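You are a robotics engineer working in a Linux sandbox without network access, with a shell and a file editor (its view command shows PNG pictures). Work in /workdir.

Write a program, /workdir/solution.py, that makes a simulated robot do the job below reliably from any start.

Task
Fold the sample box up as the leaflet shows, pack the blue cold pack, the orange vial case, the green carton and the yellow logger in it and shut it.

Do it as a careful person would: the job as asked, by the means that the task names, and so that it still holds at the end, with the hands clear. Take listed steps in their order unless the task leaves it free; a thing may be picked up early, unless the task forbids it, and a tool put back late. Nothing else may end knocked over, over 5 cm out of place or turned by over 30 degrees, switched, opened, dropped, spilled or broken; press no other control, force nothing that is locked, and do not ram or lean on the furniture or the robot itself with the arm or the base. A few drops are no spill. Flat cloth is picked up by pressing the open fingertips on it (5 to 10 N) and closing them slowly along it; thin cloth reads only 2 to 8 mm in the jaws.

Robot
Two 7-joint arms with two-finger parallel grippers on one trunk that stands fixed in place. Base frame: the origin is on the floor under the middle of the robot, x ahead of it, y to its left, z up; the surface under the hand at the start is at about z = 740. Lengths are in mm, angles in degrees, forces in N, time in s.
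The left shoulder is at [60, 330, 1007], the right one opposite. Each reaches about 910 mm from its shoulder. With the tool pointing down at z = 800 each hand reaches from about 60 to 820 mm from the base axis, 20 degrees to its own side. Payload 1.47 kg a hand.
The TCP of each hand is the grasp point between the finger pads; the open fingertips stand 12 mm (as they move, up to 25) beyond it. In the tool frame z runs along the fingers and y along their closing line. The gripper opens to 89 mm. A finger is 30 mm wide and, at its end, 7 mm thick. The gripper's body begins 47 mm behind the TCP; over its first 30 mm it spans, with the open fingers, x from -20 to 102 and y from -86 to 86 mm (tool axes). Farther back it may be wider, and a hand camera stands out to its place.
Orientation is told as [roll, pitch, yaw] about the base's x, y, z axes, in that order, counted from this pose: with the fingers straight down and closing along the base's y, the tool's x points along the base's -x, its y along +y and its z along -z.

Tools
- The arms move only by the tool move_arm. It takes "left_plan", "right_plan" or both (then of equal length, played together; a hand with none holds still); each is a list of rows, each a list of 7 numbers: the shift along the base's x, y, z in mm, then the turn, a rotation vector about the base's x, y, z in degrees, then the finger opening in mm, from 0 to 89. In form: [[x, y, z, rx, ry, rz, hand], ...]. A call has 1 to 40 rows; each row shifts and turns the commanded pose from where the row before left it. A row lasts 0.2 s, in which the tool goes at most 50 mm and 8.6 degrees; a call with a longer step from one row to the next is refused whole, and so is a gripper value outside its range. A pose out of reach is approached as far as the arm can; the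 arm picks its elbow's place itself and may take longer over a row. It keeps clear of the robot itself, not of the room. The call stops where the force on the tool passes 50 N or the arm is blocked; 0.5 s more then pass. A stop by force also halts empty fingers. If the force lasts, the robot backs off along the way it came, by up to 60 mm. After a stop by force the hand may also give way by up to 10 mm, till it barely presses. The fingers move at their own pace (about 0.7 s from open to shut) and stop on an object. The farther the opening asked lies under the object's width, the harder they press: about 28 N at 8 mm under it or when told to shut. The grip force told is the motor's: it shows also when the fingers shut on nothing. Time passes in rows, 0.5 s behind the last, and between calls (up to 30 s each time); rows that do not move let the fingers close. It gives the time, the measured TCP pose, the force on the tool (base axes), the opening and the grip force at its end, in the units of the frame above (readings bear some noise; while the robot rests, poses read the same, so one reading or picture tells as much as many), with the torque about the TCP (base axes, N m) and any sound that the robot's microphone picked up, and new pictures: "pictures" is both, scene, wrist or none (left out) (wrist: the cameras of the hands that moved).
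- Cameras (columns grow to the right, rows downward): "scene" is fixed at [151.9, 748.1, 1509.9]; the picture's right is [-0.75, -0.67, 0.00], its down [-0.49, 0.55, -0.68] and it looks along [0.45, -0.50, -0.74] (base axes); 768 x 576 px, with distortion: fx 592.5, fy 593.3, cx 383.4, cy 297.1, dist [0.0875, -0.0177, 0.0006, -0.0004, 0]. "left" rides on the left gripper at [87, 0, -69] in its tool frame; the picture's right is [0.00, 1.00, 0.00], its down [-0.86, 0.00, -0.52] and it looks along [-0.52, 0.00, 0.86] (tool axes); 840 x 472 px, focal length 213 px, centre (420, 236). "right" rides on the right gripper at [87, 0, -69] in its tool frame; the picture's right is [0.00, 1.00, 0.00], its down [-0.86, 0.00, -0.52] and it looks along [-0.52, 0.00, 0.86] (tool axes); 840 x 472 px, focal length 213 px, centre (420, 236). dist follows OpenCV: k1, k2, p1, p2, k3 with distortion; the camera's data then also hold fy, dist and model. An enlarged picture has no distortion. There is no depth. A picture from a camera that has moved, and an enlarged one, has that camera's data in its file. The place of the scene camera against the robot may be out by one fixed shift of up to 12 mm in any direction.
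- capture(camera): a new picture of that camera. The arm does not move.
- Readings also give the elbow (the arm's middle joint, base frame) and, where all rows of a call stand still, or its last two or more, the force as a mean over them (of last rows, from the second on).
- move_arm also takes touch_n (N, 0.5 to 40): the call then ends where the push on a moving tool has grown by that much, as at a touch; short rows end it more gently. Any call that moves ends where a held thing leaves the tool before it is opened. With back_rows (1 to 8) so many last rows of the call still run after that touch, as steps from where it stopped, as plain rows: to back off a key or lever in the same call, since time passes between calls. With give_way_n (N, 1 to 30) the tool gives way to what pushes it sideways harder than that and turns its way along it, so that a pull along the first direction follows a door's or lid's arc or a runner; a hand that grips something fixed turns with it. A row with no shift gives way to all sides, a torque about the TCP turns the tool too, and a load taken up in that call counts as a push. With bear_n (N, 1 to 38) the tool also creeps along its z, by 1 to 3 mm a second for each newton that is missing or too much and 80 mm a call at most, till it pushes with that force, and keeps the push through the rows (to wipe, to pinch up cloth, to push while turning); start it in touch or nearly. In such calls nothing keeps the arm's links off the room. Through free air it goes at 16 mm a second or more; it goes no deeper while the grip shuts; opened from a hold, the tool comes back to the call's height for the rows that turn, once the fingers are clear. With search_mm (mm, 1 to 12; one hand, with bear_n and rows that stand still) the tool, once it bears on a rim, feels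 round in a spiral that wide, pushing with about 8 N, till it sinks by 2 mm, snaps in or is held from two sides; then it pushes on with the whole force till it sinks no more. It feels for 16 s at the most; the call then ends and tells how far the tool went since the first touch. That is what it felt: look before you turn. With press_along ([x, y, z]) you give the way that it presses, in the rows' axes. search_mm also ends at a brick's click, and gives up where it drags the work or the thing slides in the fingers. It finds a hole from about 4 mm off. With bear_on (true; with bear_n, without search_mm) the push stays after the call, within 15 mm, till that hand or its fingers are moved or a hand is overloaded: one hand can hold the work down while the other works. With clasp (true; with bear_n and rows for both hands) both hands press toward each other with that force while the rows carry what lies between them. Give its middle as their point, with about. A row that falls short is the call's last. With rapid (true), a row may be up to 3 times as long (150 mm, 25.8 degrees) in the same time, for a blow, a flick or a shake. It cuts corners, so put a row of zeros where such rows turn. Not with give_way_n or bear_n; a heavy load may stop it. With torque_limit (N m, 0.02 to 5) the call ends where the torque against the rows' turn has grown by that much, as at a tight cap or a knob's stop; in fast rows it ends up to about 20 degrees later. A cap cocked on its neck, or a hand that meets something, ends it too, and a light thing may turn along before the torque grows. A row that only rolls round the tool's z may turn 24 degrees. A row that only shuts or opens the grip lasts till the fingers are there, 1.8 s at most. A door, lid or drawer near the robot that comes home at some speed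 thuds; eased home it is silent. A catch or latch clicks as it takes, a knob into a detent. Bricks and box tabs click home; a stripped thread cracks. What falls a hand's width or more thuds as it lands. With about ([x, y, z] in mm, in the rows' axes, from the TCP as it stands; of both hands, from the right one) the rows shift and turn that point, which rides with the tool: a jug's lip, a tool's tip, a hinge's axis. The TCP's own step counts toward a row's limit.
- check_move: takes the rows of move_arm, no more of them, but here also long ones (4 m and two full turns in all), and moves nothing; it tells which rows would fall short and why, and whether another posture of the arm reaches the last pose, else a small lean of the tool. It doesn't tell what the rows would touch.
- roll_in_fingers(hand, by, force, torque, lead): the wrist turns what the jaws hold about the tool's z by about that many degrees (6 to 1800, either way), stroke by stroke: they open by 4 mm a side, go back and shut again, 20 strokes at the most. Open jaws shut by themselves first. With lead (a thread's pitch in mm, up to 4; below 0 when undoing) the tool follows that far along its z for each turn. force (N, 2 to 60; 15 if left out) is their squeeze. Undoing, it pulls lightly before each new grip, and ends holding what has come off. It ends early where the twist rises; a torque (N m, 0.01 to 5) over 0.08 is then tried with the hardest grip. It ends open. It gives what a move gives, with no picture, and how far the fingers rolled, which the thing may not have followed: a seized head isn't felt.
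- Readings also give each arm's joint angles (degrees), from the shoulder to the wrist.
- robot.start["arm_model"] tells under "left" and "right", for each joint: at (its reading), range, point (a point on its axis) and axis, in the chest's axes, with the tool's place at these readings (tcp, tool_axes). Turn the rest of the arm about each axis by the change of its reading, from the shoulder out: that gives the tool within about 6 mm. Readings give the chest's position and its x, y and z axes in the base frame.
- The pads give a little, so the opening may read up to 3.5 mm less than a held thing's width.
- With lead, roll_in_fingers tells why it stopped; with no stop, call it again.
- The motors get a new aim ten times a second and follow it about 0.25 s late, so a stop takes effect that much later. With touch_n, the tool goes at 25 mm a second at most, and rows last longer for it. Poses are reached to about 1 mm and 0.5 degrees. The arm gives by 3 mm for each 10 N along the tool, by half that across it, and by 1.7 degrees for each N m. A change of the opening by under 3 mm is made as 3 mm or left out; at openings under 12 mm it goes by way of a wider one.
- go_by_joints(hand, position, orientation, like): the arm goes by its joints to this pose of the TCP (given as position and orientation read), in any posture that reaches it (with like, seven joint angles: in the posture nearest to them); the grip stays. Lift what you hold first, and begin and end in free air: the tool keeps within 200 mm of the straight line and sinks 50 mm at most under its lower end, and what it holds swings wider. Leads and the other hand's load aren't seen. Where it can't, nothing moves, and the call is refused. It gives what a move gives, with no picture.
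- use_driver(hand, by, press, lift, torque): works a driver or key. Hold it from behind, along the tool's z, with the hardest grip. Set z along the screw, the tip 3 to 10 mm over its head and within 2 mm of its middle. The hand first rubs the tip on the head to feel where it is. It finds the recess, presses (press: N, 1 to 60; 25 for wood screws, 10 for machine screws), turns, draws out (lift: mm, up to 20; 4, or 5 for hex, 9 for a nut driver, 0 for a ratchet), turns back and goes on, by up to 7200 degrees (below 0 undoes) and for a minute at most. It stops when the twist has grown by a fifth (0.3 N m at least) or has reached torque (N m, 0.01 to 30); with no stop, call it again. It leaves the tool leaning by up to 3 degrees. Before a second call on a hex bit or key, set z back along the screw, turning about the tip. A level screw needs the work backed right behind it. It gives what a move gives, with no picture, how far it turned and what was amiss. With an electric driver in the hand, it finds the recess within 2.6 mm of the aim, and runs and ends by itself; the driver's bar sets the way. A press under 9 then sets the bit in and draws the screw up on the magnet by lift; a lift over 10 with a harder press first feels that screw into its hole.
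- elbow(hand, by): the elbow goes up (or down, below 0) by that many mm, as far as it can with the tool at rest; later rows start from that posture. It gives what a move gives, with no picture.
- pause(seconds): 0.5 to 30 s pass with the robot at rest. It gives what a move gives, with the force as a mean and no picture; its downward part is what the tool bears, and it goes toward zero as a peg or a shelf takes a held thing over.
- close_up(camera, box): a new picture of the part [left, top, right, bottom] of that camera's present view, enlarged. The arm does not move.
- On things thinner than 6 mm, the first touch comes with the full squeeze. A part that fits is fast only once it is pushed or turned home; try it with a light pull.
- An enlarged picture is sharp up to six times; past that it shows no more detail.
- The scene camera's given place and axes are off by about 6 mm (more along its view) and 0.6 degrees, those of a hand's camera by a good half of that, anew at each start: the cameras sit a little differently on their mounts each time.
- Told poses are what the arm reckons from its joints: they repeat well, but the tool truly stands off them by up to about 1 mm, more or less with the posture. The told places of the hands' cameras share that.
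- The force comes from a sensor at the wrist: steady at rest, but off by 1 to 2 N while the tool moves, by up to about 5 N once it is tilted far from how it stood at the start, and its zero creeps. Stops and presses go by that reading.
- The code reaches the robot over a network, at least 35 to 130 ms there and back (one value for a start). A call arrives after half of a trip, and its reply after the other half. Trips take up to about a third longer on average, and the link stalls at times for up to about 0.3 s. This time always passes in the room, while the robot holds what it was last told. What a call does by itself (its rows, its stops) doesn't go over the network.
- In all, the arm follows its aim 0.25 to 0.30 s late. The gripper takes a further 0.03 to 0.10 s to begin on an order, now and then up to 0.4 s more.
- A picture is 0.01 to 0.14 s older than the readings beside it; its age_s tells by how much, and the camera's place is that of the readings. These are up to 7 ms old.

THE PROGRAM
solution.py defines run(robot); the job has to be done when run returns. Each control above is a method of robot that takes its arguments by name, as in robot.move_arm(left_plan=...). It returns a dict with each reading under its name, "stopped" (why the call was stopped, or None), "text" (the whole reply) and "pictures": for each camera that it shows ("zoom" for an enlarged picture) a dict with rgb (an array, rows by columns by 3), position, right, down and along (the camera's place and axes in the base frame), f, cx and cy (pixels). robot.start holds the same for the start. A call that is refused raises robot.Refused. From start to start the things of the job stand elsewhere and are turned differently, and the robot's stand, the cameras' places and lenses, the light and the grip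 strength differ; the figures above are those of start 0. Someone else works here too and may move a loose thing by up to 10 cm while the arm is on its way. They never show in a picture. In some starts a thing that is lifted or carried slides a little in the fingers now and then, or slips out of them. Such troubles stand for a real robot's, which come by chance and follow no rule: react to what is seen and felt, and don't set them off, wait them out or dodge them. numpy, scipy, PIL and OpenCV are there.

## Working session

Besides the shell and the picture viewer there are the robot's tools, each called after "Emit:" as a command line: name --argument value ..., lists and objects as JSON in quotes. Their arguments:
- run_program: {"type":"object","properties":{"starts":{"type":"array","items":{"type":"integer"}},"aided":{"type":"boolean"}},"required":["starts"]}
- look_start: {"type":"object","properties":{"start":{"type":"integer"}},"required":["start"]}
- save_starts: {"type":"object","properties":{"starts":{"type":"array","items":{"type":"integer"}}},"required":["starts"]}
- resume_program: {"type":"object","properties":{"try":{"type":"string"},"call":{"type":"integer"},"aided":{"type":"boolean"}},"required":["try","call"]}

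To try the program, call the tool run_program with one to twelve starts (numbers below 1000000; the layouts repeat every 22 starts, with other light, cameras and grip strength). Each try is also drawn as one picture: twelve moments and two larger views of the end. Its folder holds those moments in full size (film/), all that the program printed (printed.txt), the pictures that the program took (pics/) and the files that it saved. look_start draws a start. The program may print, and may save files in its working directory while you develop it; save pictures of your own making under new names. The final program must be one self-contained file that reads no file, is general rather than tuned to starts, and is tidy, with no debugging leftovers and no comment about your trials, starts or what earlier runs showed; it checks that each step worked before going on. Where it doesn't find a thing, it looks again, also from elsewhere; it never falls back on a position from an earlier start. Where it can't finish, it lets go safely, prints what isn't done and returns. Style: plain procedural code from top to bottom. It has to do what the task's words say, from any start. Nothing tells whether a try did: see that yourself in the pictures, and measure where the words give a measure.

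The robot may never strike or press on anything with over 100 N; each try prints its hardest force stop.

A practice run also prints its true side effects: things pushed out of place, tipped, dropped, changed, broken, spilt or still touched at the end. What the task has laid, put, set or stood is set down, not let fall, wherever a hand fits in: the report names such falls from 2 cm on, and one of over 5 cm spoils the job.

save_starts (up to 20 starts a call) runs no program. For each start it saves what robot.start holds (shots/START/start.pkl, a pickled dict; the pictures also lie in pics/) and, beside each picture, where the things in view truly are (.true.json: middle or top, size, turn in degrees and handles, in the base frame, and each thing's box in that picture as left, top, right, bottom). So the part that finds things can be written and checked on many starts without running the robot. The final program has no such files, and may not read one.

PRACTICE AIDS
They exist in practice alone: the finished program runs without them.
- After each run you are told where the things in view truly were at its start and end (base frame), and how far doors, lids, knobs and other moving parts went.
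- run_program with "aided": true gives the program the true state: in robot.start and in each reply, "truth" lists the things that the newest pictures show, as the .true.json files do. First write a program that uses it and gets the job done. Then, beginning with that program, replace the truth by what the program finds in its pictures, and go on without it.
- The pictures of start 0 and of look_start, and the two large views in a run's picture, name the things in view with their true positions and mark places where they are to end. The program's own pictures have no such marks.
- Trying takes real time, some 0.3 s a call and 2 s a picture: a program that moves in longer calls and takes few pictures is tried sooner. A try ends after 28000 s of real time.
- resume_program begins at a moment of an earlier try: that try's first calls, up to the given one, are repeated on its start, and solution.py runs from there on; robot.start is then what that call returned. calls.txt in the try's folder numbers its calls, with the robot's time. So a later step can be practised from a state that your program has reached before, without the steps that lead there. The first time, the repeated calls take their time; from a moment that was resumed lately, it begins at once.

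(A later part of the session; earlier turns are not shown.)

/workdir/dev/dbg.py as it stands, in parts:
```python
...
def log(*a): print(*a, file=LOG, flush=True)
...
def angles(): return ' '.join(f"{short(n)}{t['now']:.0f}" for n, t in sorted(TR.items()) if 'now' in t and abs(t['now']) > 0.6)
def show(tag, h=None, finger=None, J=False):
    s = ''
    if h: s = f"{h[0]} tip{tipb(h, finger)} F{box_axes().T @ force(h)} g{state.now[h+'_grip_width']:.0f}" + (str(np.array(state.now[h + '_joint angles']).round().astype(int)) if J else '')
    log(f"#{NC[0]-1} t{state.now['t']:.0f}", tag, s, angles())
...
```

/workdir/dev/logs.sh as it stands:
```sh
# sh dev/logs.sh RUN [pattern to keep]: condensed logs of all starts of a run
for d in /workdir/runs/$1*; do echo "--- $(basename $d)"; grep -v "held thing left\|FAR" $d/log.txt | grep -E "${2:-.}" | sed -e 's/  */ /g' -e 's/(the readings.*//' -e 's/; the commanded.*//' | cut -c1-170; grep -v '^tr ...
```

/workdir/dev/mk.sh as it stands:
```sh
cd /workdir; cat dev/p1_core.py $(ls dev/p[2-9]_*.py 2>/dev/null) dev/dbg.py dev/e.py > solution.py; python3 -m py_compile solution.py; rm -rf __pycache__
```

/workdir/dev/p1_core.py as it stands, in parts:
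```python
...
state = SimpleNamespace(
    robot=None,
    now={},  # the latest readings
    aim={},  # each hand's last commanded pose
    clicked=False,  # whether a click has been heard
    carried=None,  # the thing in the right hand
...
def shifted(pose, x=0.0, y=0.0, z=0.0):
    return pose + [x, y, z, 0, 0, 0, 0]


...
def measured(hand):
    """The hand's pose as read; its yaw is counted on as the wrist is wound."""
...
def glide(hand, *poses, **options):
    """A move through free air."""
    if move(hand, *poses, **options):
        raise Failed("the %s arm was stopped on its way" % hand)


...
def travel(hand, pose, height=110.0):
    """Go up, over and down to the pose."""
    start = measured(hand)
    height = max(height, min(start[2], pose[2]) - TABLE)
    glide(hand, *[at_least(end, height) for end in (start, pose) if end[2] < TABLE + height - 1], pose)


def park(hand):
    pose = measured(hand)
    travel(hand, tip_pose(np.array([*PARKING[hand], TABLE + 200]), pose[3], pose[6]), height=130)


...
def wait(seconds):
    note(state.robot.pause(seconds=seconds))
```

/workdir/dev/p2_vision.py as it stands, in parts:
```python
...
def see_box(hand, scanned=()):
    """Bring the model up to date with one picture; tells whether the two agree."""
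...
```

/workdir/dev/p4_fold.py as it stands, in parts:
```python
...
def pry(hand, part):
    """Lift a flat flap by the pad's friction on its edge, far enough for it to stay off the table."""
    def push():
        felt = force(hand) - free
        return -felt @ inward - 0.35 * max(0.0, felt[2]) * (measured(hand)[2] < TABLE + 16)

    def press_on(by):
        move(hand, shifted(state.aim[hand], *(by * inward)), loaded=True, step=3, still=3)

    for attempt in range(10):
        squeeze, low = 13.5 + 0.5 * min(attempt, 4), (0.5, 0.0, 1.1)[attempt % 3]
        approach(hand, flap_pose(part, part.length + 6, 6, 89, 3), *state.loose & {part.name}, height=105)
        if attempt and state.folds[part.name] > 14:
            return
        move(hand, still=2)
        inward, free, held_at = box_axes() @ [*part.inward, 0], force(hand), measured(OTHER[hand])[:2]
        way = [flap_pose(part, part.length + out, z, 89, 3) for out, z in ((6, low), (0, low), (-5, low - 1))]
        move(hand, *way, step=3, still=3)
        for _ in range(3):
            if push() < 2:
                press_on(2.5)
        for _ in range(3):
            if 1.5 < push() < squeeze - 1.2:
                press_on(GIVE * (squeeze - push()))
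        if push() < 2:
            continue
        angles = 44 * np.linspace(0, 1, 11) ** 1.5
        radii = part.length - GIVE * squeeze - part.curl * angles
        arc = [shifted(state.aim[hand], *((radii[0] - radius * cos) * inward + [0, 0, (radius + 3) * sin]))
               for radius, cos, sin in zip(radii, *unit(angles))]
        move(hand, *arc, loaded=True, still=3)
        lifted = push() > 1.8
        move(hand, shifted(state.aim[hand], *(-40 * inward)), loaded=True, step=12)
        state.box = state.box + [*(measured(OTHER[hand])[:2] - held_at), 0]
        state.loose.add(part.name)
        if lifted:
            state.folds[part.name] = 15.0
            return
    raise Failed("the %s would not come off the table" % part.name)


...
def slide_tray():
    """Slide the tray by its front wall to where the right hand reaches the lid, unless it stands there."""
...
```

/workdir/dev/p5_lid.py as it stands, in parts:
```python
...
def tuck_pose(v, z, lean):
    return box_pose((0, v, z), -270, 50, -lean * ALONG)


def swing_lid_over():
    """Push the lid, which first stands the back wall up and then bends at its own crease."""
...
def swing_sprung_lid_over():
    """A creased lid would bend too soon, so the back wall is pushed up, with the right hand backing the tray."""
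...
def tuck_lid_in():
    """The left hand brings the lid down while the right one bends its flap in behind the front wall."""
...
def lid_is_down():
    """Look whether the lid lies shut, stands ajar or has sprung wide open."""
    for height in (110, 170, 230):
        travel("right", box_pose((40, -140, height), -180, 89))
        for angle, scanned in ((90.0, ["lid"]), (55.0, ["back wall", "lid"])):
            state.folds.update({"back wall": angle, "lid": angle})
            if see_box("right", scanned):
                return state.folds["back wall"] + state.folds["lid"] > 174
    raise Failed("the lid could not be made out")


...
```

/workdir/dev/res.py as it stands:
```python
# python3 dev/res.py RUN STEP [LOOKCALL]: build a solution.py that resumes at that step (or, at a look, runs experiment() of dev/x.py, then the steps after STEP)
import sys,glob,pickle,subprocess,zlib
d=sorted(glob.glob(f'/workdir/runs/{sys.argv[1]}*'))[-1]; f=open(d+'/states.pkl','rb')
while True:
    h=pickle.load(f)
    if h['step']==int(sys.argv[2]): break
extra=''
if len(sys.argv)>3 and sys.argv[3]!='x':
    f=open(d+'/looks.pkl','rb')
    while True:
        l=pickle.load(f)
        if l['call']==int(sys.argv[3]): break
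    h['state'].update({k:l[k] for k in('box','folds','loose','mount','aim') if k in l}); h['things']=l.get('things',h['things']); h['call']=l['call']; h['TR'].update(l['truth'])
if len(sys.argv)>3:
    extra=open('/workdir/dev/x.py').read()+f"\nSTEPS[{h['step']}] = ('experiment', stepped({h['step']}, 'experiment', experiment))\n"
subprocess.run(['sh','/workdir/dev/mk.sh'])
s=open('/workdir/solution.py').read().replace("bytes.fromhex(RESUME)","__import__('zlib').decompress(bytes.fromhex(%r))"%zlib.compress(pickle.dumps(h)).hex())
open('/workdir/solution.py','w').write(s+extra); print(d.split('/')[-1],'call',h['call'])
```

Emit:
resume_program --try "074_start111" --call 103

```text
start 111: the program ran to its end; ended at 287 s after 36 calls; force stops 0; side effects: none; picture: runs/076_start111/film.png
truly, at the start (base frame, mm): sample box middle [634.0, 112.0, 741.0], turned 21.0 degrees; blue cold pack middle [660.0, -182.0, 750.0], turned 108.0 degrees; sample box inside top [633.0, 114.0, 743.0], turned 21.0 degrees; orange vial case middle [542.0, -132.0, 751.0], turned -21.0 degrees; green carton middle [480.0, -244.0, 751.0], turned -81.0 degrees; yellow logger middle [550.0, -245.0, 749.0], turned 167.0 degrees; sample box left back ear middle [476.0, 168.0, 741.0], turned to 0.0 degrees (shut 90.0, open 0.0); sample box left lid wing middle [449.0, 272.0, 741.0], turned to 0.0 degrees (shut 90.0, open 0.0); sample box left side middle [514.0, 67.0, 741.0], turned to 0.0 degrees (shut 90.0, open 0.0); sample box back wall middle [596.0, 214.0, 741.0], turned to -0.0 degrees (shut 90.0, open 0.0); sample box lid middle [560.0, 310.0, 741.0], turned to 0.0 degrees (shut 90.0, open 0.0); sample box left front ear middle [552.0, -33.0, 741.0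], turned to -0.0 degrees (shut 90.0, open 0.0); sample box inner wall middle [693.0, -45.0, 741.0], turned to -0.0 degrees (shut 90.0, open 0.0); sample box wall top middle [682.0, -17.0, 741.0], turned to -0.0 degrees (shut 90.0, open 0.0); sample box lid flap middle [525.0, 402.0, 741.0], turned to 0.0 degrees (shut 90.0, open 0.0); sample box front wall middle [672.0, 11.0, 741.0], turned to -0.0 degrees (shut 90.0, open 0.0)
truly, at the end (base frame, mm): sample box middle [544.0, 235.0, 742.0], turned 1.0 degrees; blue cold pack middle [660.0, -182.0, 750.0], turned 108.0 degrees; sample box inside top [544.0, 237.0, 743.0], turned 1.0 degrees; orange vial case middle [542.0, -132.0, 751.0], turned -21.0 degrees; green carton middle [480.0, -244.0, 751.0], turned -81.0 degrees; yellow logger middle [550.0, -245.0, 749.0], turned 167.0 degrees; sample box right back ear middle [616.0, 314.0, 769.0], turned to 91.9 degrees (shut 90.0, open 0.0); sample box left back ear middle [470.0, 312.0, 768.0], turned to 91.8 degrees (shut 90.0, open 0.0); sample box left front ear middle [472.0, 157.0, 768.0], turned to 92.0 degrees (shut 90.0, open 0.0); sample box right front ear middle [618.0, 159.0, 769.0], turned to 91.0 degrees (shut 90.0, open 0.0); sample box wall top middle [546.0, 97.0, 742.0], turned to -0.0 degrees (shut 90.0, open 0.0); sample box front wall middle [545.0, 127.0, 742.0], turned to 0.0 degrees (shut 90.0, open 0.0); sample box inner wall middle [546.0, 68.0, 741.0], turned to 0.0 degrees (shut 90.0, open 0.0); sample box back wall middle [542.0, 344.0, 742.0], turned to -0.0 degrees (shut 90.0, open 0.0); sample box left side middle [442.0, 234.0, 768.0], turned to 89.2 degrees (shut 90.0, open 0.0); sample box right side middle [646.0, 237.0,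 768.0], turned to 87.4 degrees (shut 90.0, open 0.0)
truly, parts that move: sample box left back ear turns from 90 (shut) to 0 (open) degrees: 0 at the start, 0 to 91.8 on the way, 91.8 at the end; sample box left lid wing turns from 90 (shut) to 0 (open) degrees: 0 at the start, 0 to 0 on the way, 0 at the end; sample box left side turns from 90 (shut) to 0 (open) degrees: 0 at the start, 0 to 89.2 on the way, 89.2 at the end; sample box back wall turns from 90 (shut) to 0 (open) degrees: -0 at the start, -0 to -0 on the way, -0 at the end; sample box lid turns from 90 (shut) to 0 (open) degrees: 0 at the start, 0 to 0 on the way, -0 at the end; sample box left front ear turns from 90 (shut) to 0 (open) degrees: -0 at the start, -0 to 92 on the way, 92 at the end; sample box inner wall turns from 90 (shut) to 0 (open) degrees: -0 at the start, -0 to -0 on the way, 0 at the end; sample box wall top turns from 90 (shut) to 0 (open) degrees: -0 at the start, -0 to -0 on the way, -0 at the end
Stopped: end. Not done: experiment; fold the lid's wings and flap; raise the back wall; pack the things; shut the lid.
```

```bash
cd /workdir && sh dev/logs.sh 076 | head -40
```

```text
--- 076_start111
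 look#105 r ok n184/220 a[0 0] FS87 NS91
tilt 3 out 119 cmd 2 tip [ 0.3 -200.8 0.8] other [ 0.3 -112.6 5.8] F [-0.1 -0.3 0.2] T [ 5. 0. -1.] g 88.3
tilt 3 out 119 cmd 0.5 tip [ -0.3 -199.9 0.6] other [ -0.3 -111.7 5.6] F [ 0. -0.2 0. ] T [ 3. 2. -1.] g 88.3
tilt 3 out 119 cmd -1 tip [ 0.7 -199.8 -1.2] other [ -0. -111.6 3.2] F [ 0.3 -0.2 0.2] T [4. 6. 0.] g 88.3
tilt 3 out 119 cmd -2.5 tip [ 0. -200.4 -1.5] other [ 0.4 -111.7 3.2] F [ 0.4 -0.1 3. ] T [-8. -4. 3.] g 88.8
tilt 3 out 119 cmd -4 tip [ -0.2 -201.2 -1.7] other [ 0.2 -112. 2.3] F [-0.6 -1.1 5.2] T [-23. 4. 1.] g 89.3
tilt 3 out 95 cmd 2 tip [ -0.1 -176. 2. ] other [ -0.3 -87.8 6.2] F [ 0. 0.2 -0.4] T [ 6. -1. -1.] g 88.3
tilt 3 out 95 cmd 0.5 tip [ 0.2 -176.8 1.2] other [ 0.7 -88.1 6. ] F [1.2 1.1 1.4] T [-6. 3. 3.] g 88.8
tilt 3 out 95 cmd -1 tip [ 0.2 -177. 1. ] other [ 0.7 -87.8 5.5] F [0.8 0.3 3.5] T [-23. 5. 4.] g 89.3
tilt 3 out 95 cmd -2.5 tip [ 0.2 -177.9 -0.1] other [ 0.3 -88.5 3.9] F [-1.7 -2.8 8.5] T [-46. 9. -6.] g 89.5
tilt 3 out 95 cmd -4 tip [ 0.4 -178.3 -0.3] other [ 0.6 -88.9 2.9] F [-3.3 -6.1 13.7] T [-69. 10. -11.] g 89.5
tilt 6 out 119 cmd 2 tip [ 0.4 -200.3 2.1] other [ 0.4 -112.5 11.8] F [ 0.6 0.1 -0.3] T [2. 7. 1.] g 88.3
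tilt 6 out 119 cmd 0.5 tip [ 0.4 -200.1 -0.1] other [ 0.4 -112.3 9.6] F [ 0.4 0.1 -0.2] T [2. 4. 0.] g 88.3
tilt 6 out 119 cmd -1 tip [ -0.4 -199.8 -0.7] other [ -0.3 -112. 7.9] F [ 0.6 0. -0.4] T [ 4. 7. -1.] g 88.3
tilt 6 out 119 cmd -2.5 tip [ 0.3 -200.8 -1.5] other [ -0. -112.5 7.7] F [-0.2 0.4 2.3] T [-10. 8. -4.] g 88.8
tilt 6 out 119 cmd -4 tip [ 0.5 -201.9 -2.1] other [ 0.8 -112.8 6.8] F [-2.1 -1.3 5.1] T [-27. 0. -14.] g 89.5
tilt 6 out 95 cmd 2 tip [ 0.3 -176.7 2. ] other [ 0.2 -88.9 11.5] F [-0.3 0.1 0.2] T [ 1. 0. -1.] g 88.3
tilt 6 out 95 cmd 0.5 tip [ 0.9 -177.1 1.6] other [ 0.8 -88.7 10.1] F [-0.8 -0.2 2.1] T [-7. -1. -2.] g 88.8
tilt 6 out 95 cmd -1 tip [ 1. -177.4 1.1] other [ 1.3 -88.6 10.2] F [ 0.1 -1.4 5.3] T [-24. 1. 0.] g 89.3
tilt 6 out 95 cmd -2.5 tip [ 0.9 -177.3 1. ] other [ 1. -88.4 9.9] F [-1.2 -3.9 9.5] T [-51. 2. -5.] g 89.3
tilt 6 out 95 cmd -4 tip [ 1. -178.8 -0.2] other [ 1.5 -89.7 8.1] F [-2.8 -8.4 15.6] T [-78. 2. -5.] g 89.5
FAILED experiment:1597 end
Stopped: end. Not done: experiment; fold the lid's wings and flap; raise the back wall; pack the things; shut the lid.
```

```bash
cd /workdir && python3 - <<'E'
p='dev/p4_fold.py'; s=open(p).read()
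old='''    """Lift a flat flap by the pad's friction on its edge, far enough for it to stay off the table."""
'''
new='''    """Lift a flat flap by the pad's friction on its edge, far enough for it to stay off the table.

    A finger that rides over the edge comes in lower the next time; one that slips off it pushes harder.
    """
'''
assert old in s; s=s.replace(old,new)
old="""    for attempt in range(10):
        squeeze, low = 13.5 + 0.5 * min(attempt, 4), (0.5, 0.0, 1.1)[attempt % 3]
"""
new="""    slips, sink = 0, 0.0
    for attempt in range(12):
        squeeze, low = 13.5 + 0.5 * min(slips, 4), (0.5, 0.0, 1.1)[slips % 3] - sink
"""
assert old in s; s=s.replace(old,new)
old="""        for _ in range(3):
            if push() < 2:
                press_on(2.5)
"""
new="""        for _ in range(2):
            if push() < 2:
                press_on(2.5)
"""
assert old in s; s=s.replace(old,new)
old="""        if push() < 2:
            continue
"""
new="""        if push() < 3:
            sink = min(sink + 1.2, 3.0)
            continue
"""
assert old in s; s=s.replace(old,new)
old="""            state.folds[part.name] = 15.0
            return
"""
new=old+"""        slips += 1
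"""
assert old in s; s=s.replace(old,new)
open(p,'w').write(s)
E
sed -n 52,96p dev/p4_fold.py; python3 dev/res.py 074_start111 4
```

```text
def pry(hand, part):
    """Lift a flat flap by the pad's friction on its edge, far enough for it to stay off the table.

    A finger that rides over the edge comes in lower the next time; one that slips off it pushes harder.
    """
    def push():
        felt = force(hand) - free
        return -felt @ inward - 0.35 * max(0.0, felt[2]) * (measured(hand)[2] < TABLE + 16)

    def press_on(by):
        move(hand, shifted(state.aim[hand], *(by * inward)), loaded=True, step=3, still=3)

    slips, sink = 0, 0.0
    for attempt in range(12):
        squeeze, low = 13.5 + 0.5 * min(slips, 4), (0.5, 0.0, 1.1)[slips % 3] - sink
        approach(hand, flap_pose(part, part.length + 6, 6, 89, 3), *state.loose & {part.name}, height=105)
        if attempt and state.folds[part.name] > 14:
            return
        move(hand, still=2)
        inward, free, held_at = box_axes() @ [*part.inward, 0], force(hand), measured(OTHER[hand])[:2]
        way = [flap_pose(part, part.length + out, z, 89, 3) for out, z in ((6, low), (0, low), (-5, low - 1))]
        move(hand, *way, step=3, still=3)
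        for _ in range(2):
            if push() < 2:
                press_on(2.5)
        for _ in range(3):
            if 1.5 < push() < squeeze - 1.2:
                press_on(GIVE * (squeeze - push()))
        if push() < 3:
            sink = min(sink + 1.2, 3.0)
            continue
        angles = 44 * np.linspace(0, 1, 11) ** 1.5
        radii = part.length - GIVE * squeeze - part.curl * angles
        arc = [shifted(state.aim[hand], *((radii[0] - radius * cos) * inward + [0, 0, (radius + 3) * sin]))
               for radius, cos, sin in zip(radii, *unit(angles))]
        move(hand, *arc, loaded=True, still=3)
        lifted = push() > 1.8
        move(hand, shifted(state.aim[hand], *(-40 * inward)), loaded=True, step=12)
        state.box = state.box + [*(measured(OTHER[hand])[:2] - held_at), 0]
        state.loose.add(part.name)
        if lifted:
            state.folds[part.name] = 15.0
            return
        slips += 1
    raise Failed("the %s would not come off the table" % part.name)
074_start111 call 103
```

Emit:
resume_program --try "074_start111" --call 103 --aided true

```text
start 111: the program ran to its end; ended at 725 s after 247 calls; force stops 0; side effects: none; picture: runs/077_start111/film.png
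truly, at the start (base frame, mm): sample box middle [634.0, 112.0, 741.0], turned 21.0 degrees; blue cold pack middle [660.0, -182.0, 750.0], turned 108.0 degrees; sample box inside top [633.0, 114.0, 743.0], turned 21.0 degrees; orange vial case middle [542.0, -132.0, 751.0], turned -21.0 degrees; green carton middle [480.0, -244.0, 751.0], turned -81.0 degrees; yellow logger middle [550.0, -245.0, 749.0], turned 167.0 degrees; sample box left back ear middle [476.0, 168.0, 741.0], turned to 0.0 degrees (shut 90.0, open 0.0); sample box left lid wing middle [449.0, 272.0, 741.0], turned to 0.0 degrees (shut 90.0, open 0.0); sample box left side middle [514.0, 67.0, 741.0], turned to 0.0 degrees (shut 90.0, open 0.0); sample box back wall middle [596.0, 214.0, 741.0], turned to -0.0 degrees (shut 90.0, open 0.0); sample box lid middle [560.0, 310.0, 741.0], turned to 0.0 degrees (shut 90.0, open 0.0); sample box left front ear middle [552.0, -33.0, 741.0], turned to -0.0 degrees (shut 90.0, open 0.0); sample box inner wall middle [693.0, -45.0, 741.0], turned to -0.0 degrees (shut 90.0, open 0.0); sample box wall top middle [682.0, -17.0, 741.0], turned to -0.0 degrees (shut 90.0, open 0.0); sample box lid flap middle [525.0, 402.0, 741.0], turned to 0.0 degrees (shut 90.0, open 0.0); sample box front wall middle [672.0, 11.0, 741.0], turned to -0.0 degrees (shut 90.0, open 0.0)
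truly, at the end (base frame, mm): sample box middle [525.0, 90.0, 741.0], turned -2.0 degrees; blue cold pack middle [487.0, 122.0, 753.0], turned 179.0 degrees; sample box inside top [525.0, 92.0, 743.0], turned -2.0 degrees; yellow logger middle [572.0, 125.0, 752.0], turned 88.0 degrees; sample box wall top middle [523.0, 11.0, 795.0], turned to 90.2 degrees (shut 90.0, open 0.0); sample box front wall middle [522.0, 8.0, 768.0], turned to 89.5 degrees (shut 90.0, open 0.0); sample box inner wall middle [523.0, 15.0, 768.0], turned to 89.1 degrees (shut 90.0, open 0.0); sample box lid flap middle [523.0, 19.0, 770.0], turned to 88.9 degrees (shut 90.0, open 0.0); sample box right front ear middle [595.0, 10.0, 768.0], turned to 89.6 degrees (shut 90.0, open 0.0); sample box lid middle [525.0, 95.0, 793.0], turned to 91.2 degrees (shut 90.0, open 0.0); sample box left lid wing middle [431.0, 95.0, 773.0], turned to 99.3 degrees (shut 90.0, open 0.0); sample box left side middle [423.0, 93.0, 768.0], turned to 90.3 degrees (shut 90.0, open 0.0); sample box right lid wing middle [620.0, 90.0, 773.0], turned to 94.6 degrees (shut 90.0, open 0.0); sample box right side middle [626.0, 87.0, 768.0], turned to 89.3 degrees (shut 90.0, open 0.0); sample box left back ear middle [455.0, 170.0, 768.0], turned to 90.0 degrees (shut 90.0, open 0.0); sample box back wall middle [527.0, 172.0, 768.0], turned to 89.6 degrees (shut 90.0, open 0.0)
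truly, parts that move: sample box left back ear turns from 90 (shut) to 0 (open) degrees: 0 at the start, 0 to 91.8 on the way, 90 at the end; sample box left lid wing turns from 90 (shut) to 0 (open) degrees: 0 at the start, 0 to 166.7 on the way, 99.3 at the end; sample box left side turns from 90 (shut) to 0 (open) degrees: 0 at the start, 0 to 91.4 on the way, 90.3 at the end; sample box back wall turns from 90 (shut) to 0 (open) degrees: -0 at the start, -0.2 to 90.5 on the way, 89.6 at the end; sample box lid turns from 90 (shut) to 0 (open) degrees: 0 at the start, 0 to 91.2 on the way, 91.2 at the end; sample box left front ear turns from 90 (shut) to 0 (open) degrees: -0 at the start, -0 to 92.1 on the way, 89.6 at the end; sample box inner wall turns from 90 (shut) to 0 (open) degrees: -0 at the start, -0 to 109.3 on the way, 89.1 at the end; sample box wall top turns from 90 (shut) to 0 (open) degrees: -0 at the start, -0 to 98.1 on the way, 90.2 at the end
The box is folded, packed and shut.
```

```bash
cd /workdir && sh dev/logs.sh 077 | head -90
```

```text
--- 077_start111
 look#105 r ok n183/221 a[0 0] err[-1.3 -0.6 0.1] FS87/87 NS91/89
 pry0 f #108 out106.6 z1.2 push2.7 up-3.4 ['0']
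 pry0 f #109 out104.8 z1.3 push2.8 up-3.8 ['0']
 pry0 f #110 out101.8 z1.2 push2.7 up-3.2 ['0']
 look#113 r ok n177/216 a[0 0] err[-0.8 -1.4 0.1] FS87/87 NS92/89
 pry1 f #116 out110.1 z-1.7 push6.1 up-3.5 ['-0']
 pry1 f #119 out64.2 z65.2 push-0.4 up0.4 ['0']
 look#122 r ok n167/217 a[0 0] err[-0.4 -0.5 0.1] FS87/87 f4/0 NS91/89
 pry2 f #125 out108.6 z-1.7 push4.9 up-2.6 ['-0']
 pry2 f #129 out63.1 z65.7 push2.5 up0.0 ['25']
#130 t281 pry f r tip[ -0.2 -140.6 67. ] F[ 0.3 -0.4 -0.2] g88 f6 inner2 NbE92 NfE92 NS89 FbE92 FfE91 FS87 top14
#132 t286 push_up f r tip[ 0.2 -65.3 99.4] F[ 0.1 -1.4 -0.2] g30 f75 inner9 NbE92 NfE92 NS89 FbE92 FfE91 FS87 top26
 look#136 r ok n202/246 a[0 0] err[-0.4 -1.8 -0.3] FS88/87 f41/42 NS91/89 top22/16
#153 t332 roll_inner_wall f r tip[ -0.8 -78.8 3.4] F[ 0.2 -0. -0.6] g22 f90 inner100 NbE92 NfE90 NS90 FbE92 FfE90 FS89 top79
 SOUND 155 heard: click, click
 look#166 r ok n338/366 a[0 0] err[ 0.1 -1.2 0.1] 
#166 t355 == 4 box[542.1 233.8 1.2] 
 look#172 r ok n340/361 a[0 0] err[ 0. -0.7 -0.2] 
 look#174 r ok n199/207 a[0 0] err[-0.7 -1.9 -0.3] 
#177 t374 hold r tip[ -0.5 168.6 5.9] F[-4.3 -3.9 23. ] g0 f90 inner89 NbE92 NfE90 NS90 FbE92 FfE90 FS89 top90
 look#179 l ok n281/284 a[0 0] err[-1.3 1.8 -0.3] 
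 pry0 NW #182 out43.4 z0.5 push8.1 up-5.9 ['0']
 pry0 NW #186 out28.3 z23.9 push15.3 up-4.0 ['32']
#187 t391 pry NW l tip[-117.9 216.2 27.8] F[-0.2 -0.2 -0.3] g89 f90 inner89 NbE92 NfE90 NW11 NS90 FbE92 FfE90 FS89 top90
#189 t399 push_up NW l tip[-51.5 244.1 11.2] F[ 0.1 -0.9 4.4] g30 f90 inner89 NbE92 NfE90 NW166 NS90 FbE92 FfE90 FS89 top90
 look#193 l ok n187/216 a[0 0] err[-1.4 1.6 -0.5] NW101/100
 look#195 l ok n261/274 a[0 0] err[-0.5 1.7 -0.5] NW101/100
 pry0 FW #198 out43.1 z2.6 push9.1 up0.4 ['3']
 pry0 FW #202 out28.2 z31.0 push9.0 up-2.5 ['43']
#203 t431 pry FW l tip[117.9 214.5 27.9] F[ 0.1 -0.2 0. ] g89 f90 inner89 NbE92 NfE90 NW100 NS90 FbE92 FfE90 FW18 FS89 top90
#205 t439 push_up FW l tip[ 54.1 244.1 12.3] F[ 0.3 -0.6 4.3] g30 f90 inner89 NbE92 NfE90 NW100 NS90 FbE92 FfE90 FW163 FS89 top90
 look#209 l ok n167/201 a[0 0] err[-2.2 2.3 -0.2] FW100/98 NW102/100
 look#211 l ok n187/221 a[0 0] err[-2.2 2.2 -0.2] FW102/98 NW102/100
 pry0 flap #214 out42.0 z0.7 push7.2 up-0.2 ['0']
 pry0 flap #217 out32.1 z28.0 push13.4 up-6.1 ['38']
#218 t468 pry flap l tip[ 0.6 305.1 26.5] F[ 0.2 -0.5 0. ] g89 f90 inner89 NbE92 NfE90 NW100 NS90 flap16 FbE92 FfE90 FW98 FS89 top90
#220 t475 push_up flap l tip[ 0.7 262.1 29.3] F[-1.1 3.1 4.4] g30 f90 inner89 NbE92 NfE90 NW100 NS90 flap109 FbE92 FfE90 FW98 FS89 top90
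 look#224 l ok n198/223 a[0 0] err[-1.6 0.5 0.1] FW102/98 flap60/62 NW102/99
#225 t487 == 5 box[527.4 113.5 -0.6] f90 inner89 NbE92 NfE90 NW99 NS90 flap62 FbE92 FfE90 FW98 FS89 top90
 look#227 r ok n303/381 a[0 0] err[-0.4 -3.6 -0.3] FW102/98 flap62/62 NW103/99
 look#231 l ok n352/475 a[ 0 58] err[0.3 1.3 0.1] FW101/98 flap65/62 NW104
 look#244 r ok n239/323 a[0 0] err[ 0. -1.9 0.5] b32/29 FW102 flap66 NW103
#244 t526 == 6 box[524. 105.1 -0.2] b29 f90 inner89 NbE92 NfE90 NW99 NS91 lid4 flap62 FbE92 FfE90 FW95 FS89 top90
 look#246 r ok n236/296 a[0 0] err[ 0.5 -2. 0.2] b32 FW101 flap67/62 NW102
 sight#248 b [ 659.6 -183.5 107.6] err[-0.4 -1.5 -0.4 0. ] true uv[ 138. -286.] z0..20 tilt0
 slid b -3.4 true-3.0 z73 tilt1
 sight#263 b [485.1 135.1 -0.3] err[-0.9 -0.9 -0.3 0. ] true uv[-39. 31.] z3..23 tilt0
 well b off[ 1.3 -0.2] yaw0.2
 look#265 r ok n249/312 a[0 0] err[ 1.2 -2.2 0.3] b32 FW101 flap66/62 NW102
 sight#267 o [ 540.7 -133.4 159.1] err[-1.3 -1.4 0.1 0. ] true uv[ 18. -237.] z0..22 tilt0
 slid o -0.0 true-2.0 z72 tilt0
 sight#282 o [568.3 75.6 178.9] err[ 0.3 -1.4 -0.1 0. ] true uv[ 43. -28.] z3..25 tilt0
 well o off[ 0.3 -0.9] yaw-0.7
 look#284 r ok n249/309 a[0 0] err[ 0.2 -1.6 0.4] b32 FW101 flap67/62 NW102
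 sight#286 g [ 478.9 -244.2 98.7] err[-1.1 -0.2 -0.3 0. ] true uv[ -42. -350.] z0..22 tilt0
 slid g -0.4 true0.7 z72 tilt0
 sight#301 g [482. 72.9 179.7] err[-1. -2.1 -0.3 0. ] true uv[-41. -31.] z3..25 tilt0
 well g off[-0. -1.7] yaw0.0
 look#303 r ok n241/307 a[0 0] err[ 0.6 -1.5 0. ] b32 FW101 flap67/62 NW102
 sight#305 y [ 549.4 -245.1 76.8] err[-0.6 -0.1 -0.2 0. ] true uv[ 28. -349.] z0..18 tilt0
 slid y -0.4 true0.3 z72 tilt0
 sight#320 y [569.6 139.2 -0.3] err[-0.4 -0.8 0.7 0. ] true uv[45. 36.] z3..21 tilt0
 well y off[-0.3 0. ] yaw0.1
 sight#322 b [485.5 134.4 -0.3] err[-0.5 -1.6 -0.3 0. ] true uv[-39. 31.] z3..23 tilt0
 well b off[ 1.6 -0.4] yaw0.1
 sight#324 o [567.8 75.4 179.5] err[-0.2 -0.6 0.5 0. ] true uv[ 44. -28.] z3..25 tilt0
 well o off[ 0.3 -0.9] yaw-0.1
 sight#326 g [481.5 72.9 179.5] err[-1.5 -2.1 -0.5 0. ] true uv[-41. -30.] z3..25 tilt0
 well g off[-0.9 -0.8] yaw-0.1
#326 t645 == 7 box[524.6 104.5 -0.4] 
 look#328 r ok n374/439 a[0 0] err[-0.6 -3.3 -0.2] b32/29 FW99 flap60/62 NW102
 look#335 r ok n370/486 a[0 0] err[-0.5 -3.7 -0.2] b88/90 FW94/95 flap64/62 lid39/37 NW119/99
 look#338 r ok n352/423 a[0 0] err[-0.9 -3.5 -0.4] b90/90 FW96/95 flap65/62 lid71/70 NW103/99
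 look#349 r ok n386/427 a[0 0] err[-0.4 -1.3 0.3] b89 FW100/95 flap61/89 lid110/91 NW101/99
#350 t725 == 8 box[524.6 88.7 -1.5] b90 f90 inner89 NbE90 NfE90 NW99 NS90 lid91 flap89 FbE90 FfE90 FW95 FS89 top90
The box is folded, packed and shut.
```

```bash
cd /workdir && cat > dev/x.py <<'E'
def experiment():
    slide_tray()
    swing_lid_over()
    glide("left", *map(straddle_pose, np.linspace(146, 160, 6)), still=2)
    state.folds.update({"back wall": 90.0, "lid": 70.0})
    see_box("right")
    travel("right", tuck_pose(-122, 72, 0), height=95)
    glide("right", tuck_pose(-105, 67, 0), tuck_pose(-93, 61, 5), tuck_pose(-80, 60, 14), step=6, still=2)
    glide("left", *map(straddle_pose, (162, 164, 166, 167)), still=2)
    glide("right", tuck_pose(-110, 70, 14), tuck_pose(-150, 100, 30))
    glide("left", *map(straddle_pose, np.linspace(170, 174, 3)), still=2)
    wait(20)
    down = measured("left")
    glide("left", shifted(down, y=4, z=10), shifted(down, y=4, z=100), step=15)
    park("left")
    wait(10)
    d = lid_is_down()
    log('DOWN', d, state.folds['back wall'], state.folds['lid'], angles())
    if not d:
        slide_tray(); swing_sprung_lid_over(); show('swung'); tuck_lid_in(); wait(10)
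        d = lid_is_down()
        log('DOWN', d, state.folds['back wall'], state.folds['lid'], angles())
    park('right')
E
python3 dev/res.py 074_start117 8 x
```

```text
074_start117 call 314
```

Emit:
resume_program --try "074_start117" --call 314 --aided true

```text
start 117: the program ran to its end; ended at 689 s after 24 calls; force stops 0; side effects: none; picture: runs/078_start117/film.png
truly, at the start (base frame, mm): sample box middle [563.0, 126.0, 741.0], turned 142.0 degrees; blue cold pack middle [679.0, -302.0, 750.0], turned 102.0 degrees; sample box inside top [562.0, 124.0, 743.0], turned 142.0 degrees; orange vial case middle [547.0, -218.0, 751.0], turned 65.0 degrees; green carton middle [697.0, -182.0, 751.0], turned -150.0 degrees; yellow logger middle [490.0, -370.0, 749.0], turned 8.0 degrees; sample box right back ear middle [396.0, 119.0, 741.0], turned to 0.0 degrees (shut 90.0, open 0.0); sample box right lid wing middle [339.0, 28.0, 741.0], turned to 0.0 degrees (shut 90.0, open 0.0); sample box back wall middle [497.0, 40.0, 741.0], turned to -0.0 degrees (shut 90.0, open 0.0); sample box lid middle [434.0, -41.0, 741.0], turned to -0.0 degrees (shut 90.0, open 0.0); sample box right side middle [461.0, 204.0, 741.0], turned to 0.0 degrees (shut 90.0, open 0.0); sample box lid flap middle [373.0, -119.0, 741.0], turned to 0.0 degrees (shut 90.0, open 0.0); sample box left lid wing middle [524.0, -116.0, 741.0], turned to 0.0 degrees (shut 90.0, open 0.0); sample box left back ear middle [598.0, -38.0, 741.0], turned to 0.0 degrees (shut 90.0, open 0.0); sample box right front ear middle [527.0, 289.0, 741.0], turned to -0.0 degrees (shut 90.0, open 0.0); sample box left side middle [664.0, 47.0, 741.0], turned to 0.0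 degrees (shut 90.0, open 0.0)
truly, at the end (base frame, mm): sample box middle [523.0, 101.0, 741.0], turned 0.0 degrees; blue cold pack middle [484.0, 133.0, 753.0], turned 180.0 degrees; sample box inside top [523.0, 103.0, 743.0], turned 0.0 degrees; orange vial case middle [565.0, 74.0, 754.0], turned 1.0 degrees; green carton middle [481.0, 70.0, 754.0], turned 180.0 degrees; yellow logger middle [567.0, 137.0, 752.0], turned 90.0 degrees; sample box wall top middle [522.0, 22.0, 794.0], turned to 92.8 degrees (shut 90.0, open 0.0); sample box lid flap middle [522.0, 31.0, 791.0], turned to 91.7 degrees (shut 90.0, open 0.0); sample box front wall middle [522.0, 19.0, 768.0], turned to 89.5 degrees (shut 90.0, open 0.0); sample box left front ear middle [450.0, 23.0, 768.0], turned to 89.6 degrees (shut 90.0, open 0.0); sample box inner wall middle [522.0, 26.0, 768.0], turned to 86.4 degrees (shut 90.0, open 0.0); sample box right front ear middle [595.0, 22.0, 768.0], turned to 89.6 degrees (shut 90.0, open 0.0); sample box lid middle [523.0, 109.0, 804.0], turned to 85.8 degrees (shut 90.0, open 0.0); sample box left lid wing middle [429.0, 104.0, 784.0], turned to 99.0 degrees (shut 90.0, open 0.0); sample box left side middle [422.0, 101.0, 768.0], turned to 90.4 degrees (shut 90.0, open 0.0); sample box right lid wing middle [618.0, 103.0, 784.0], turned to 94.8 degrees (shut 90.0, open 0.0)
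truly, parts that move: sample box right back ear turns from 90 (shut) to 0 (open) degrees: 0 at the start, -27.9 to 158.7 on the way, 89.4 at the end; sample box right lid wing turns from 90 (shut) to 0 (open) degrees: 0 at the start, 0 to 162.1 on the way, 94.8 at the end; sample box back wall turns from 90 (shut) to 0 (open) degrees: -0 at the start, -0.4 to 90.5 on the way, 87.1 at the end; sample box lid turns from 90 (shut) to 0 (open) degrees: -0 at the start, -0.4 to 85.8 on the way, 85.8 at the end; sample box right side turns from 90 (shut) to 0 (open) degrees: 0 at the start, 0 to 146.7 on the way, 89.9 at the end; sample box lid flap turns from 90 (shut) to 0 (open) degrees: 0 at the start, 0 to 110 on the way, 91.7 at the end; sample box left lid wing turns from 90 (shut) to 0 (open) degrees: 0 at the start, 0 to 166.2 on the way, 99 at the end; sample box left back ear turns from 90 (shut) to 0 (open) degrees: 0 at the start, -51.4 to 158.7 on the way, 89.5 at the end
The box is folded, packed and shut.
```

```bash
cd /workdir && sh dev/logs.sh 078 | head -40; for r in 071 074; do for d in runs/$r*; do grep "look#" $d/log.txt | tail -n 1 | cut -c1-150; done; done
```

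```text
--- 078_start117
 look#316 r ok n380/434 a[0 0] err[ 0.8 1.6 -0.2] b32/32 FW97 flap56/62 NW101
 look#323 r ok n383/471 a[0 0] err[ 0.9 2.1 -0.2] b90/90 FW95/95 flap64/62 lid35/35 NW119/99
 look#326 r ok n346/406 a[0 0] err[ 2. 2.6 -0.3] b89/90 FW97/95 flap63/62 lid69/68 NW102/99
 look#337 r ok n393/445 a[0 0] err[-0.3 -1.7 0.3] b89 FW97/95 flap67/92 lid86/86 NW100/99
DOWN True 90.0 85.58783162570269 b87 f90 inner86 NbE90 NfE90 NW99 NS90 lid86 flap92 FbE89 FfE90 FW95 FS90 top93
#338 t689 == 8 box[522.7 99.3 -0.1] b87 f90 inner86 NbE90 NfE90 NW99 NS90 lid86 flap92 FbE89 FfE90 FW95 FS90 top93
The box is folded, packed and shut.
  look#333 r ok n370/408 a[0 0] err[ 0.7 -1.9 -0.2] b88 FW99/95 flap69/87 lid91/93 NW99/100
  look#357 r ok n305/360 a[0 0] err[-0.8 -1.1  0.2] b89 FW99/97 flap59/87 lid111/93 NW101/99
  look#454 r ok n313/352 a[0 0] err[0.6 0.3 0.1] b89 FW101/96 flap58/88 lid112/92 NW102/100
  look#332 r ok n396/434 a[0 0] err[ 0.6 -1.7  0.5] b89 FW101/96 flap70/87 lid91/93 NW97/99
  look#353 r ok n349/386 a[0 0] err[-0.1 -0.6  0.2] b87 FW102/96 flap57/87 lid114/92 NW102/100
  look#353 r ok n313/352 a[0 0] err[-0.5 -1.2  0. ] b89 FW101/95 flap61/87 lid110/93 NW101/100
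  look#346 r ok n370/418 a[0 0] err[ 1.9 -0.6  0.3] b89 FW99/95 flap59/89 lid112/91 NW102/101
  look#362 r ok n317/372 a[0 0] err[-0.4 -0.5 -0.2] b89 FW100/95 flap59/87 lid112/93 NW101/99
  look#332 r ok n293/338 a[0 0] err[ 0.4 -1.  -0. ] b89 FW100/96 flap58/86 lid113/93 NW101/100
  look#334 r ok n397/451 a[0 0] err[-0.2  0.1  0.3] b88 FW100/96 flap69/87 lid92/93 NW99/100
  look#400 r ok n339/380 a[0 0] err[-0.5  0.6 -0.3] b89 FW99/95 flap70/87 lid91/93 NW99/100
  look#353 r ok n359/426 a[0 0] err[-1.9 -1.3  0.3] b88 FW99/93 flap60/86 lid109/93 NW101/99
  look#358 r ok n364/405 a[0 0] err[ 0.9 -0.7 -0. ] b88 FW100/95 flap58/86 lid112/93 NW100/100
  look#397 r ok n344/412 a[0 0] err[-0.2 -0.6  0.2] b88 FW99/95 flap68/86 lid91/93 NW98/99
  look#380 r ok n387/427 a[0 0] err[ 0.7 -1.5  0.3] b89 FW100/96 flap58/88 lid112/92 NW101/99
  look#360 r ok n309/357 a[0 0] err[-1.  -0.7  0.1] b88 FW99/96 flap60/86 lid110/94 NW101/99
  look#374 r ok n331/373 a[0 0] err[ 0.8 -0.3 -0.1] b89 FW100/95 flap59/88 lid112/92 NW102/100
  look#338 r ok n383/426 a[0 0] err[-0.9 -1.  -0.2] b90 FW101/96 flap59/88 lid111/92 NW101/99
  look#360 r ok n310/373 a[0 0] err[ 0.2 -1.2  0. ] b90 FW102/95 flap65/86 lid108/94 NW102/100
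  look#401 r ok n390/418 a[0 0] err[ 1.8 -0.2  0.1] b89 FW98/95 flap60/88 lid111/92 NW101/99
  look#151 r ok n183/219 a[0 0] err[-0.8 -1.2 -0.1] FS87/87 NS91/89
  look#356 r ok n331/372 a[0 0] err[-0.4 -1.1  0.2] b88 FW101/95 flap69/86 lid91/93 NW99/99
  look#337 r ok n333/382 a[0 0] err[-0.4 -1.5  0.3] b88 FW97/95 flap60/86 lid110/94 NW101/99
  look#362 r ok n378/429 a[0 0] err[ 0.4 -1.4  0.2] b89 FW100/96 flap59/86 lid112/94 NW102/100
```

```bash
cd /workdir && sed -i 's/state.folds\["lid"\] > 174/state.folds["lid"] > 178/' dev/p5_lid.py && grep -n "> 178" dev/p5_lid.py && python3 dev/res.py 074_start117 8 x
```

```text
118:                return state.folds["back wall"] + state.folds["lid"] > 178
074_start117 call 314
```

Emit:
resume_program --try "074_start117" --call 314 --aided true

```text
start 117: the program ran to its end; ended at 757 s after 42 calls; force stops 0; side effects: none; picture: runs/079_start117/film.png
truly, at the start (base frame, mm): sample box middle [563.0, 126.0, 741.0], turned 142.0 degrees; blue cold pack middle [679.0, -302.0, 750.0], turned 102.0 degrees; sample box inside top [562.0, 124.0, 743.0], turned 142.0 degrees; orange vial case middle [547.0, -218.0, 751.0], turned 65.0 degrees; green carton middle [697.0, -182.0, 751.0], turned -150.0 degrees; yellow logger middle [490.0, -370.0, 749.0], turned 8.0 degrees; sample box right back ear middle [396.0, 119.0, 741.0], turned to 0.0 degrees (shut 90.0, open 0.0); sample box right lid wing middle [339.0, 28.0, 741.0], turned to 0.0 degrees (shut 90.0, open 0.0); sample box back wall middle [497.0, 40.0, 741.0], turned to -0.0 degrees (shut 90.0, open 0.0); sample box lid middle [434.0, -41.0, 741.0], turned to -0.0 degrees (shut 90.0, open 0.0); sample box right side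 middle [461.0, 204.0, 741.0], turned to 0.0 degrees (shut 90.0, open 0.0); sample box lid flap middle [373.0, -119.0, 741.0], turned to 0.0 degrees (shut 90.0, open 0.0); sample box left lid wing middle [524.0, -116.0, 741.0], turned to 0.0 degrees (shut 90.0, open 0.0); sample box left back ear middle [598.0, -38.0, 741.0], turned to 0.0 degrees (shut 90.0, open 0.0); sample box right front ear middle [527.0, 289.0, 741.0], turned to -0.0 degrees (shut 90.0, open 0.0); sample box left side middle [664.0, 47.0, 741.0], turned to 0.0 degrees (shut 90.0, open 0.0)
truly, at the end (base frame, mm): sample box middle [522.0, 91.0, 741.0], turned -2.0 degrees; blue cold pack middle [484.0, 122.0, 753.0], turned 177.0 degrees; sample box inside top [522.0, 92.0, 743.0], turned -2.0 degrees; orange vial case middle [564.0, 62.0, 754.0], turned -1.0 degrees; green carton middle [479.0, 61.0, 754.0], turned 178.0 degrees; yellow logger middle [568.0, 124.0, 752.0], turned 90.0 degrees; sample box wall top middle [520.0, 12.0, 794.0], turned to 92.8 degrees (shut 90.0, open 0.0); sample box front wall middle [520.0, 9.0, 768.0], turned to 89.5 degrees (shut 90.0, open 0.0); sample box inner wall middle [520.0, 16.0, 768.0], turned to 86.4 degrees (shut 90.0, open 0.0); sample box lid flap middle [520.0, 20.0, 770.0], turned to 86.7 degrees (shut 90.0, open 0.0); sample box lid middle [523.0, 98.0, 794.0], turned to 93.0 degrees (shut 90.0, open 0.0); sample box left lid wing middle [429.0, 98.0, 773.0], turned to 98.5 degrees (shut 90.0, open 0.0); sample box left side middle [421.0, 94.0, 768.0], turned to 90.2 degrees (shut 90.0, open 0.0); sample box right lid wing middle [618.0, 91.0, 773.0], turned to 94.8 degrees (shut 90.0, open 0.0); sample box right side middle [624.0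, 87.0, 768.0], turned to 89.9 degrees (shut 90.0, open 0.0); sample box left back ear middle [453.0, 171.0, 768.0], turned to 89.5 degrees (shut 90.0, open 0.0)
truly, parts that move: sample box right back ear turns from 90 (shut) to 0 (open) degrees: 0 at the start, 0 to 91.6 on the way, 89.5 at the end; sample box right lid wing turns from 90 (shut) to 0 (open) degrees: 0 at the start, 0 to 94.8 on the way, 94.8 at the end; sample box back wall turns from 90 (shut) to 0 (open) degrees: -0 at the start, -0 to 90.5 on the way, 87.7 at the end; sample box lid turns from 90 (shut) to 0 (open) degrees: -0 at the start, -0.3 to 93 on the way, 93 at the end; sample box right side turns from 90 (shut) to 0 (open) degrees: 0 at the start, 0 to 89.9 on the way, 89.9 at the end; sample box lid flap turns from 90 (shut) to 0 (open) degrees: 0 at the start, 0 to 105 on the way, 86.7 at the end; sample box left lid wing turns from 90 (shut) to 0 (open) degrees: 0 at the start, 0 to 99.1 on the way, 98.5 at the end; sample box left back ear turns from 90 (shut) to 0 (open) degrees: 0 at the start, 0 to 90.7 on the way, 89.5 at the end
The box is folded, packed and shut.
```

```bash
cd /workdir && sh dev/logs.sh 079 | head -40
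```

```text
--- 079_start117
 look#316 r ok n373/440 a[0 0] err[ 1.2 1.7 -0.2] b32/32 FW97 flap57/62 NW101/99
 look#323 r ok n371/457 a[0 0] err[1.3 2.9 0.1] b91/90 FW95/95 flap66/62 lid34/35 NW116/99
 look#326 r ok n347/401 a[0 0] err[ 2.5 2.8 -0.4] b90/90 FW97/95 flap66/62 lid69/69 NW102/99
 look#337 r ok n391/437 a[0 0] err[ 0.3 -1.4 0.3] b89 FW97/95 flap67/91 lid86/87 NW100/99
DOWN False 90.0 85.75118791503536 b87 f90 inner86 NbE90 NfE90 NW99 NS90 lid87 flap91 FbE89 FfE90 FW95 FS90 top93
#342 t702 swung b87 f90 inner86 NbE90 NfE90 NW99 NS90 lid86 flap92 FbE89 FfE90 FW95 FS90 top93
 look#344 r BAD n25/48 a[43457 6140] err[ 4.2 29.5 -24.4] b90/87 FW97/95 flap60/92 lid70/86 NW101/99
 look#344 r ok n278/327 a[94 0] err[1.8 0.2 0. ] b108/87 FW94/95 flap29/92 lid63/86 NW69/99
 look#355 r ok n398/458 a[0 0] err[ 0.5 -1.8 0.2] b89 FW91/95 flap30/87 lid126/93 NW69/98
DOWN True 90.0 125.79094380214879 b88 f90 inner86 NbE90 NfE90 NW98 NS90 lid93 flap87 FbE90 FfE90 FW95 FS90 top93
#356 t757 == 8 box[522.5 89.2 -1.6] b88 f90 inner86 NbE90 NfE90 NW98 NS90 lid93 flap87 FbE90 FfE90 FW95 FS90 top93
The box is folded, packed and shut.
```

```bash
cd /workdir && cat dev/clean.sh && sh dev/clean.sh && wc -l solution.py && awk 'length>120' solution.py | wc -l && python3 tmp/lint.py; python3 -m pyflakes solution.py 2>/dev/null; grep -n -i "truth\|open(\|pickle\|debug\|start [0-9]\|trial\|run [0-9]" solution.py; mkdir -p dev/bak12 && cp dev/p*.py dev/bak12/
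```

```text
cd /workdir; cat dev/p1_core.py dev/p[2-6]_*.py > solution.py; python3 -m py_compile solution.py; rm -rf __pycache__; wc -l solution.py
1443 solution.py
1443 solution.py
0
unused run
stretch shadows {'hand'}
within_reach shadows {'hand'}
measured shadows {'hand'}
force shadows {'hand'}
move shadows {'hand'}
touch shadows {'hand'}
grip shadows {'hand'}
glide shadows {'hand'}
rise shadows {'hand'}
travel shadows {'hand'}
park shadows {'hand'}
unfold_arm shadows {'hand'}
take_view shadows {'hand'}
see_box shadows {'hand'}
look_at_box shadows {'hand'}
approach shadows {'hand'}
views_from shadows {'hand'}
survey shadows {'hand'}
holder shadows {'hand'}
hold shadows {'hand'}
pry shadows {'hand'}
push_up shadows {'hand'}
set_fold shadows {'hand'}
carry_box shadows {'hand'}
sweep_ear shadows {'hand'}
fold_two_ears shadows {'hand'}
let_go shadows {'hand'}
run shadows {'hand'}
```

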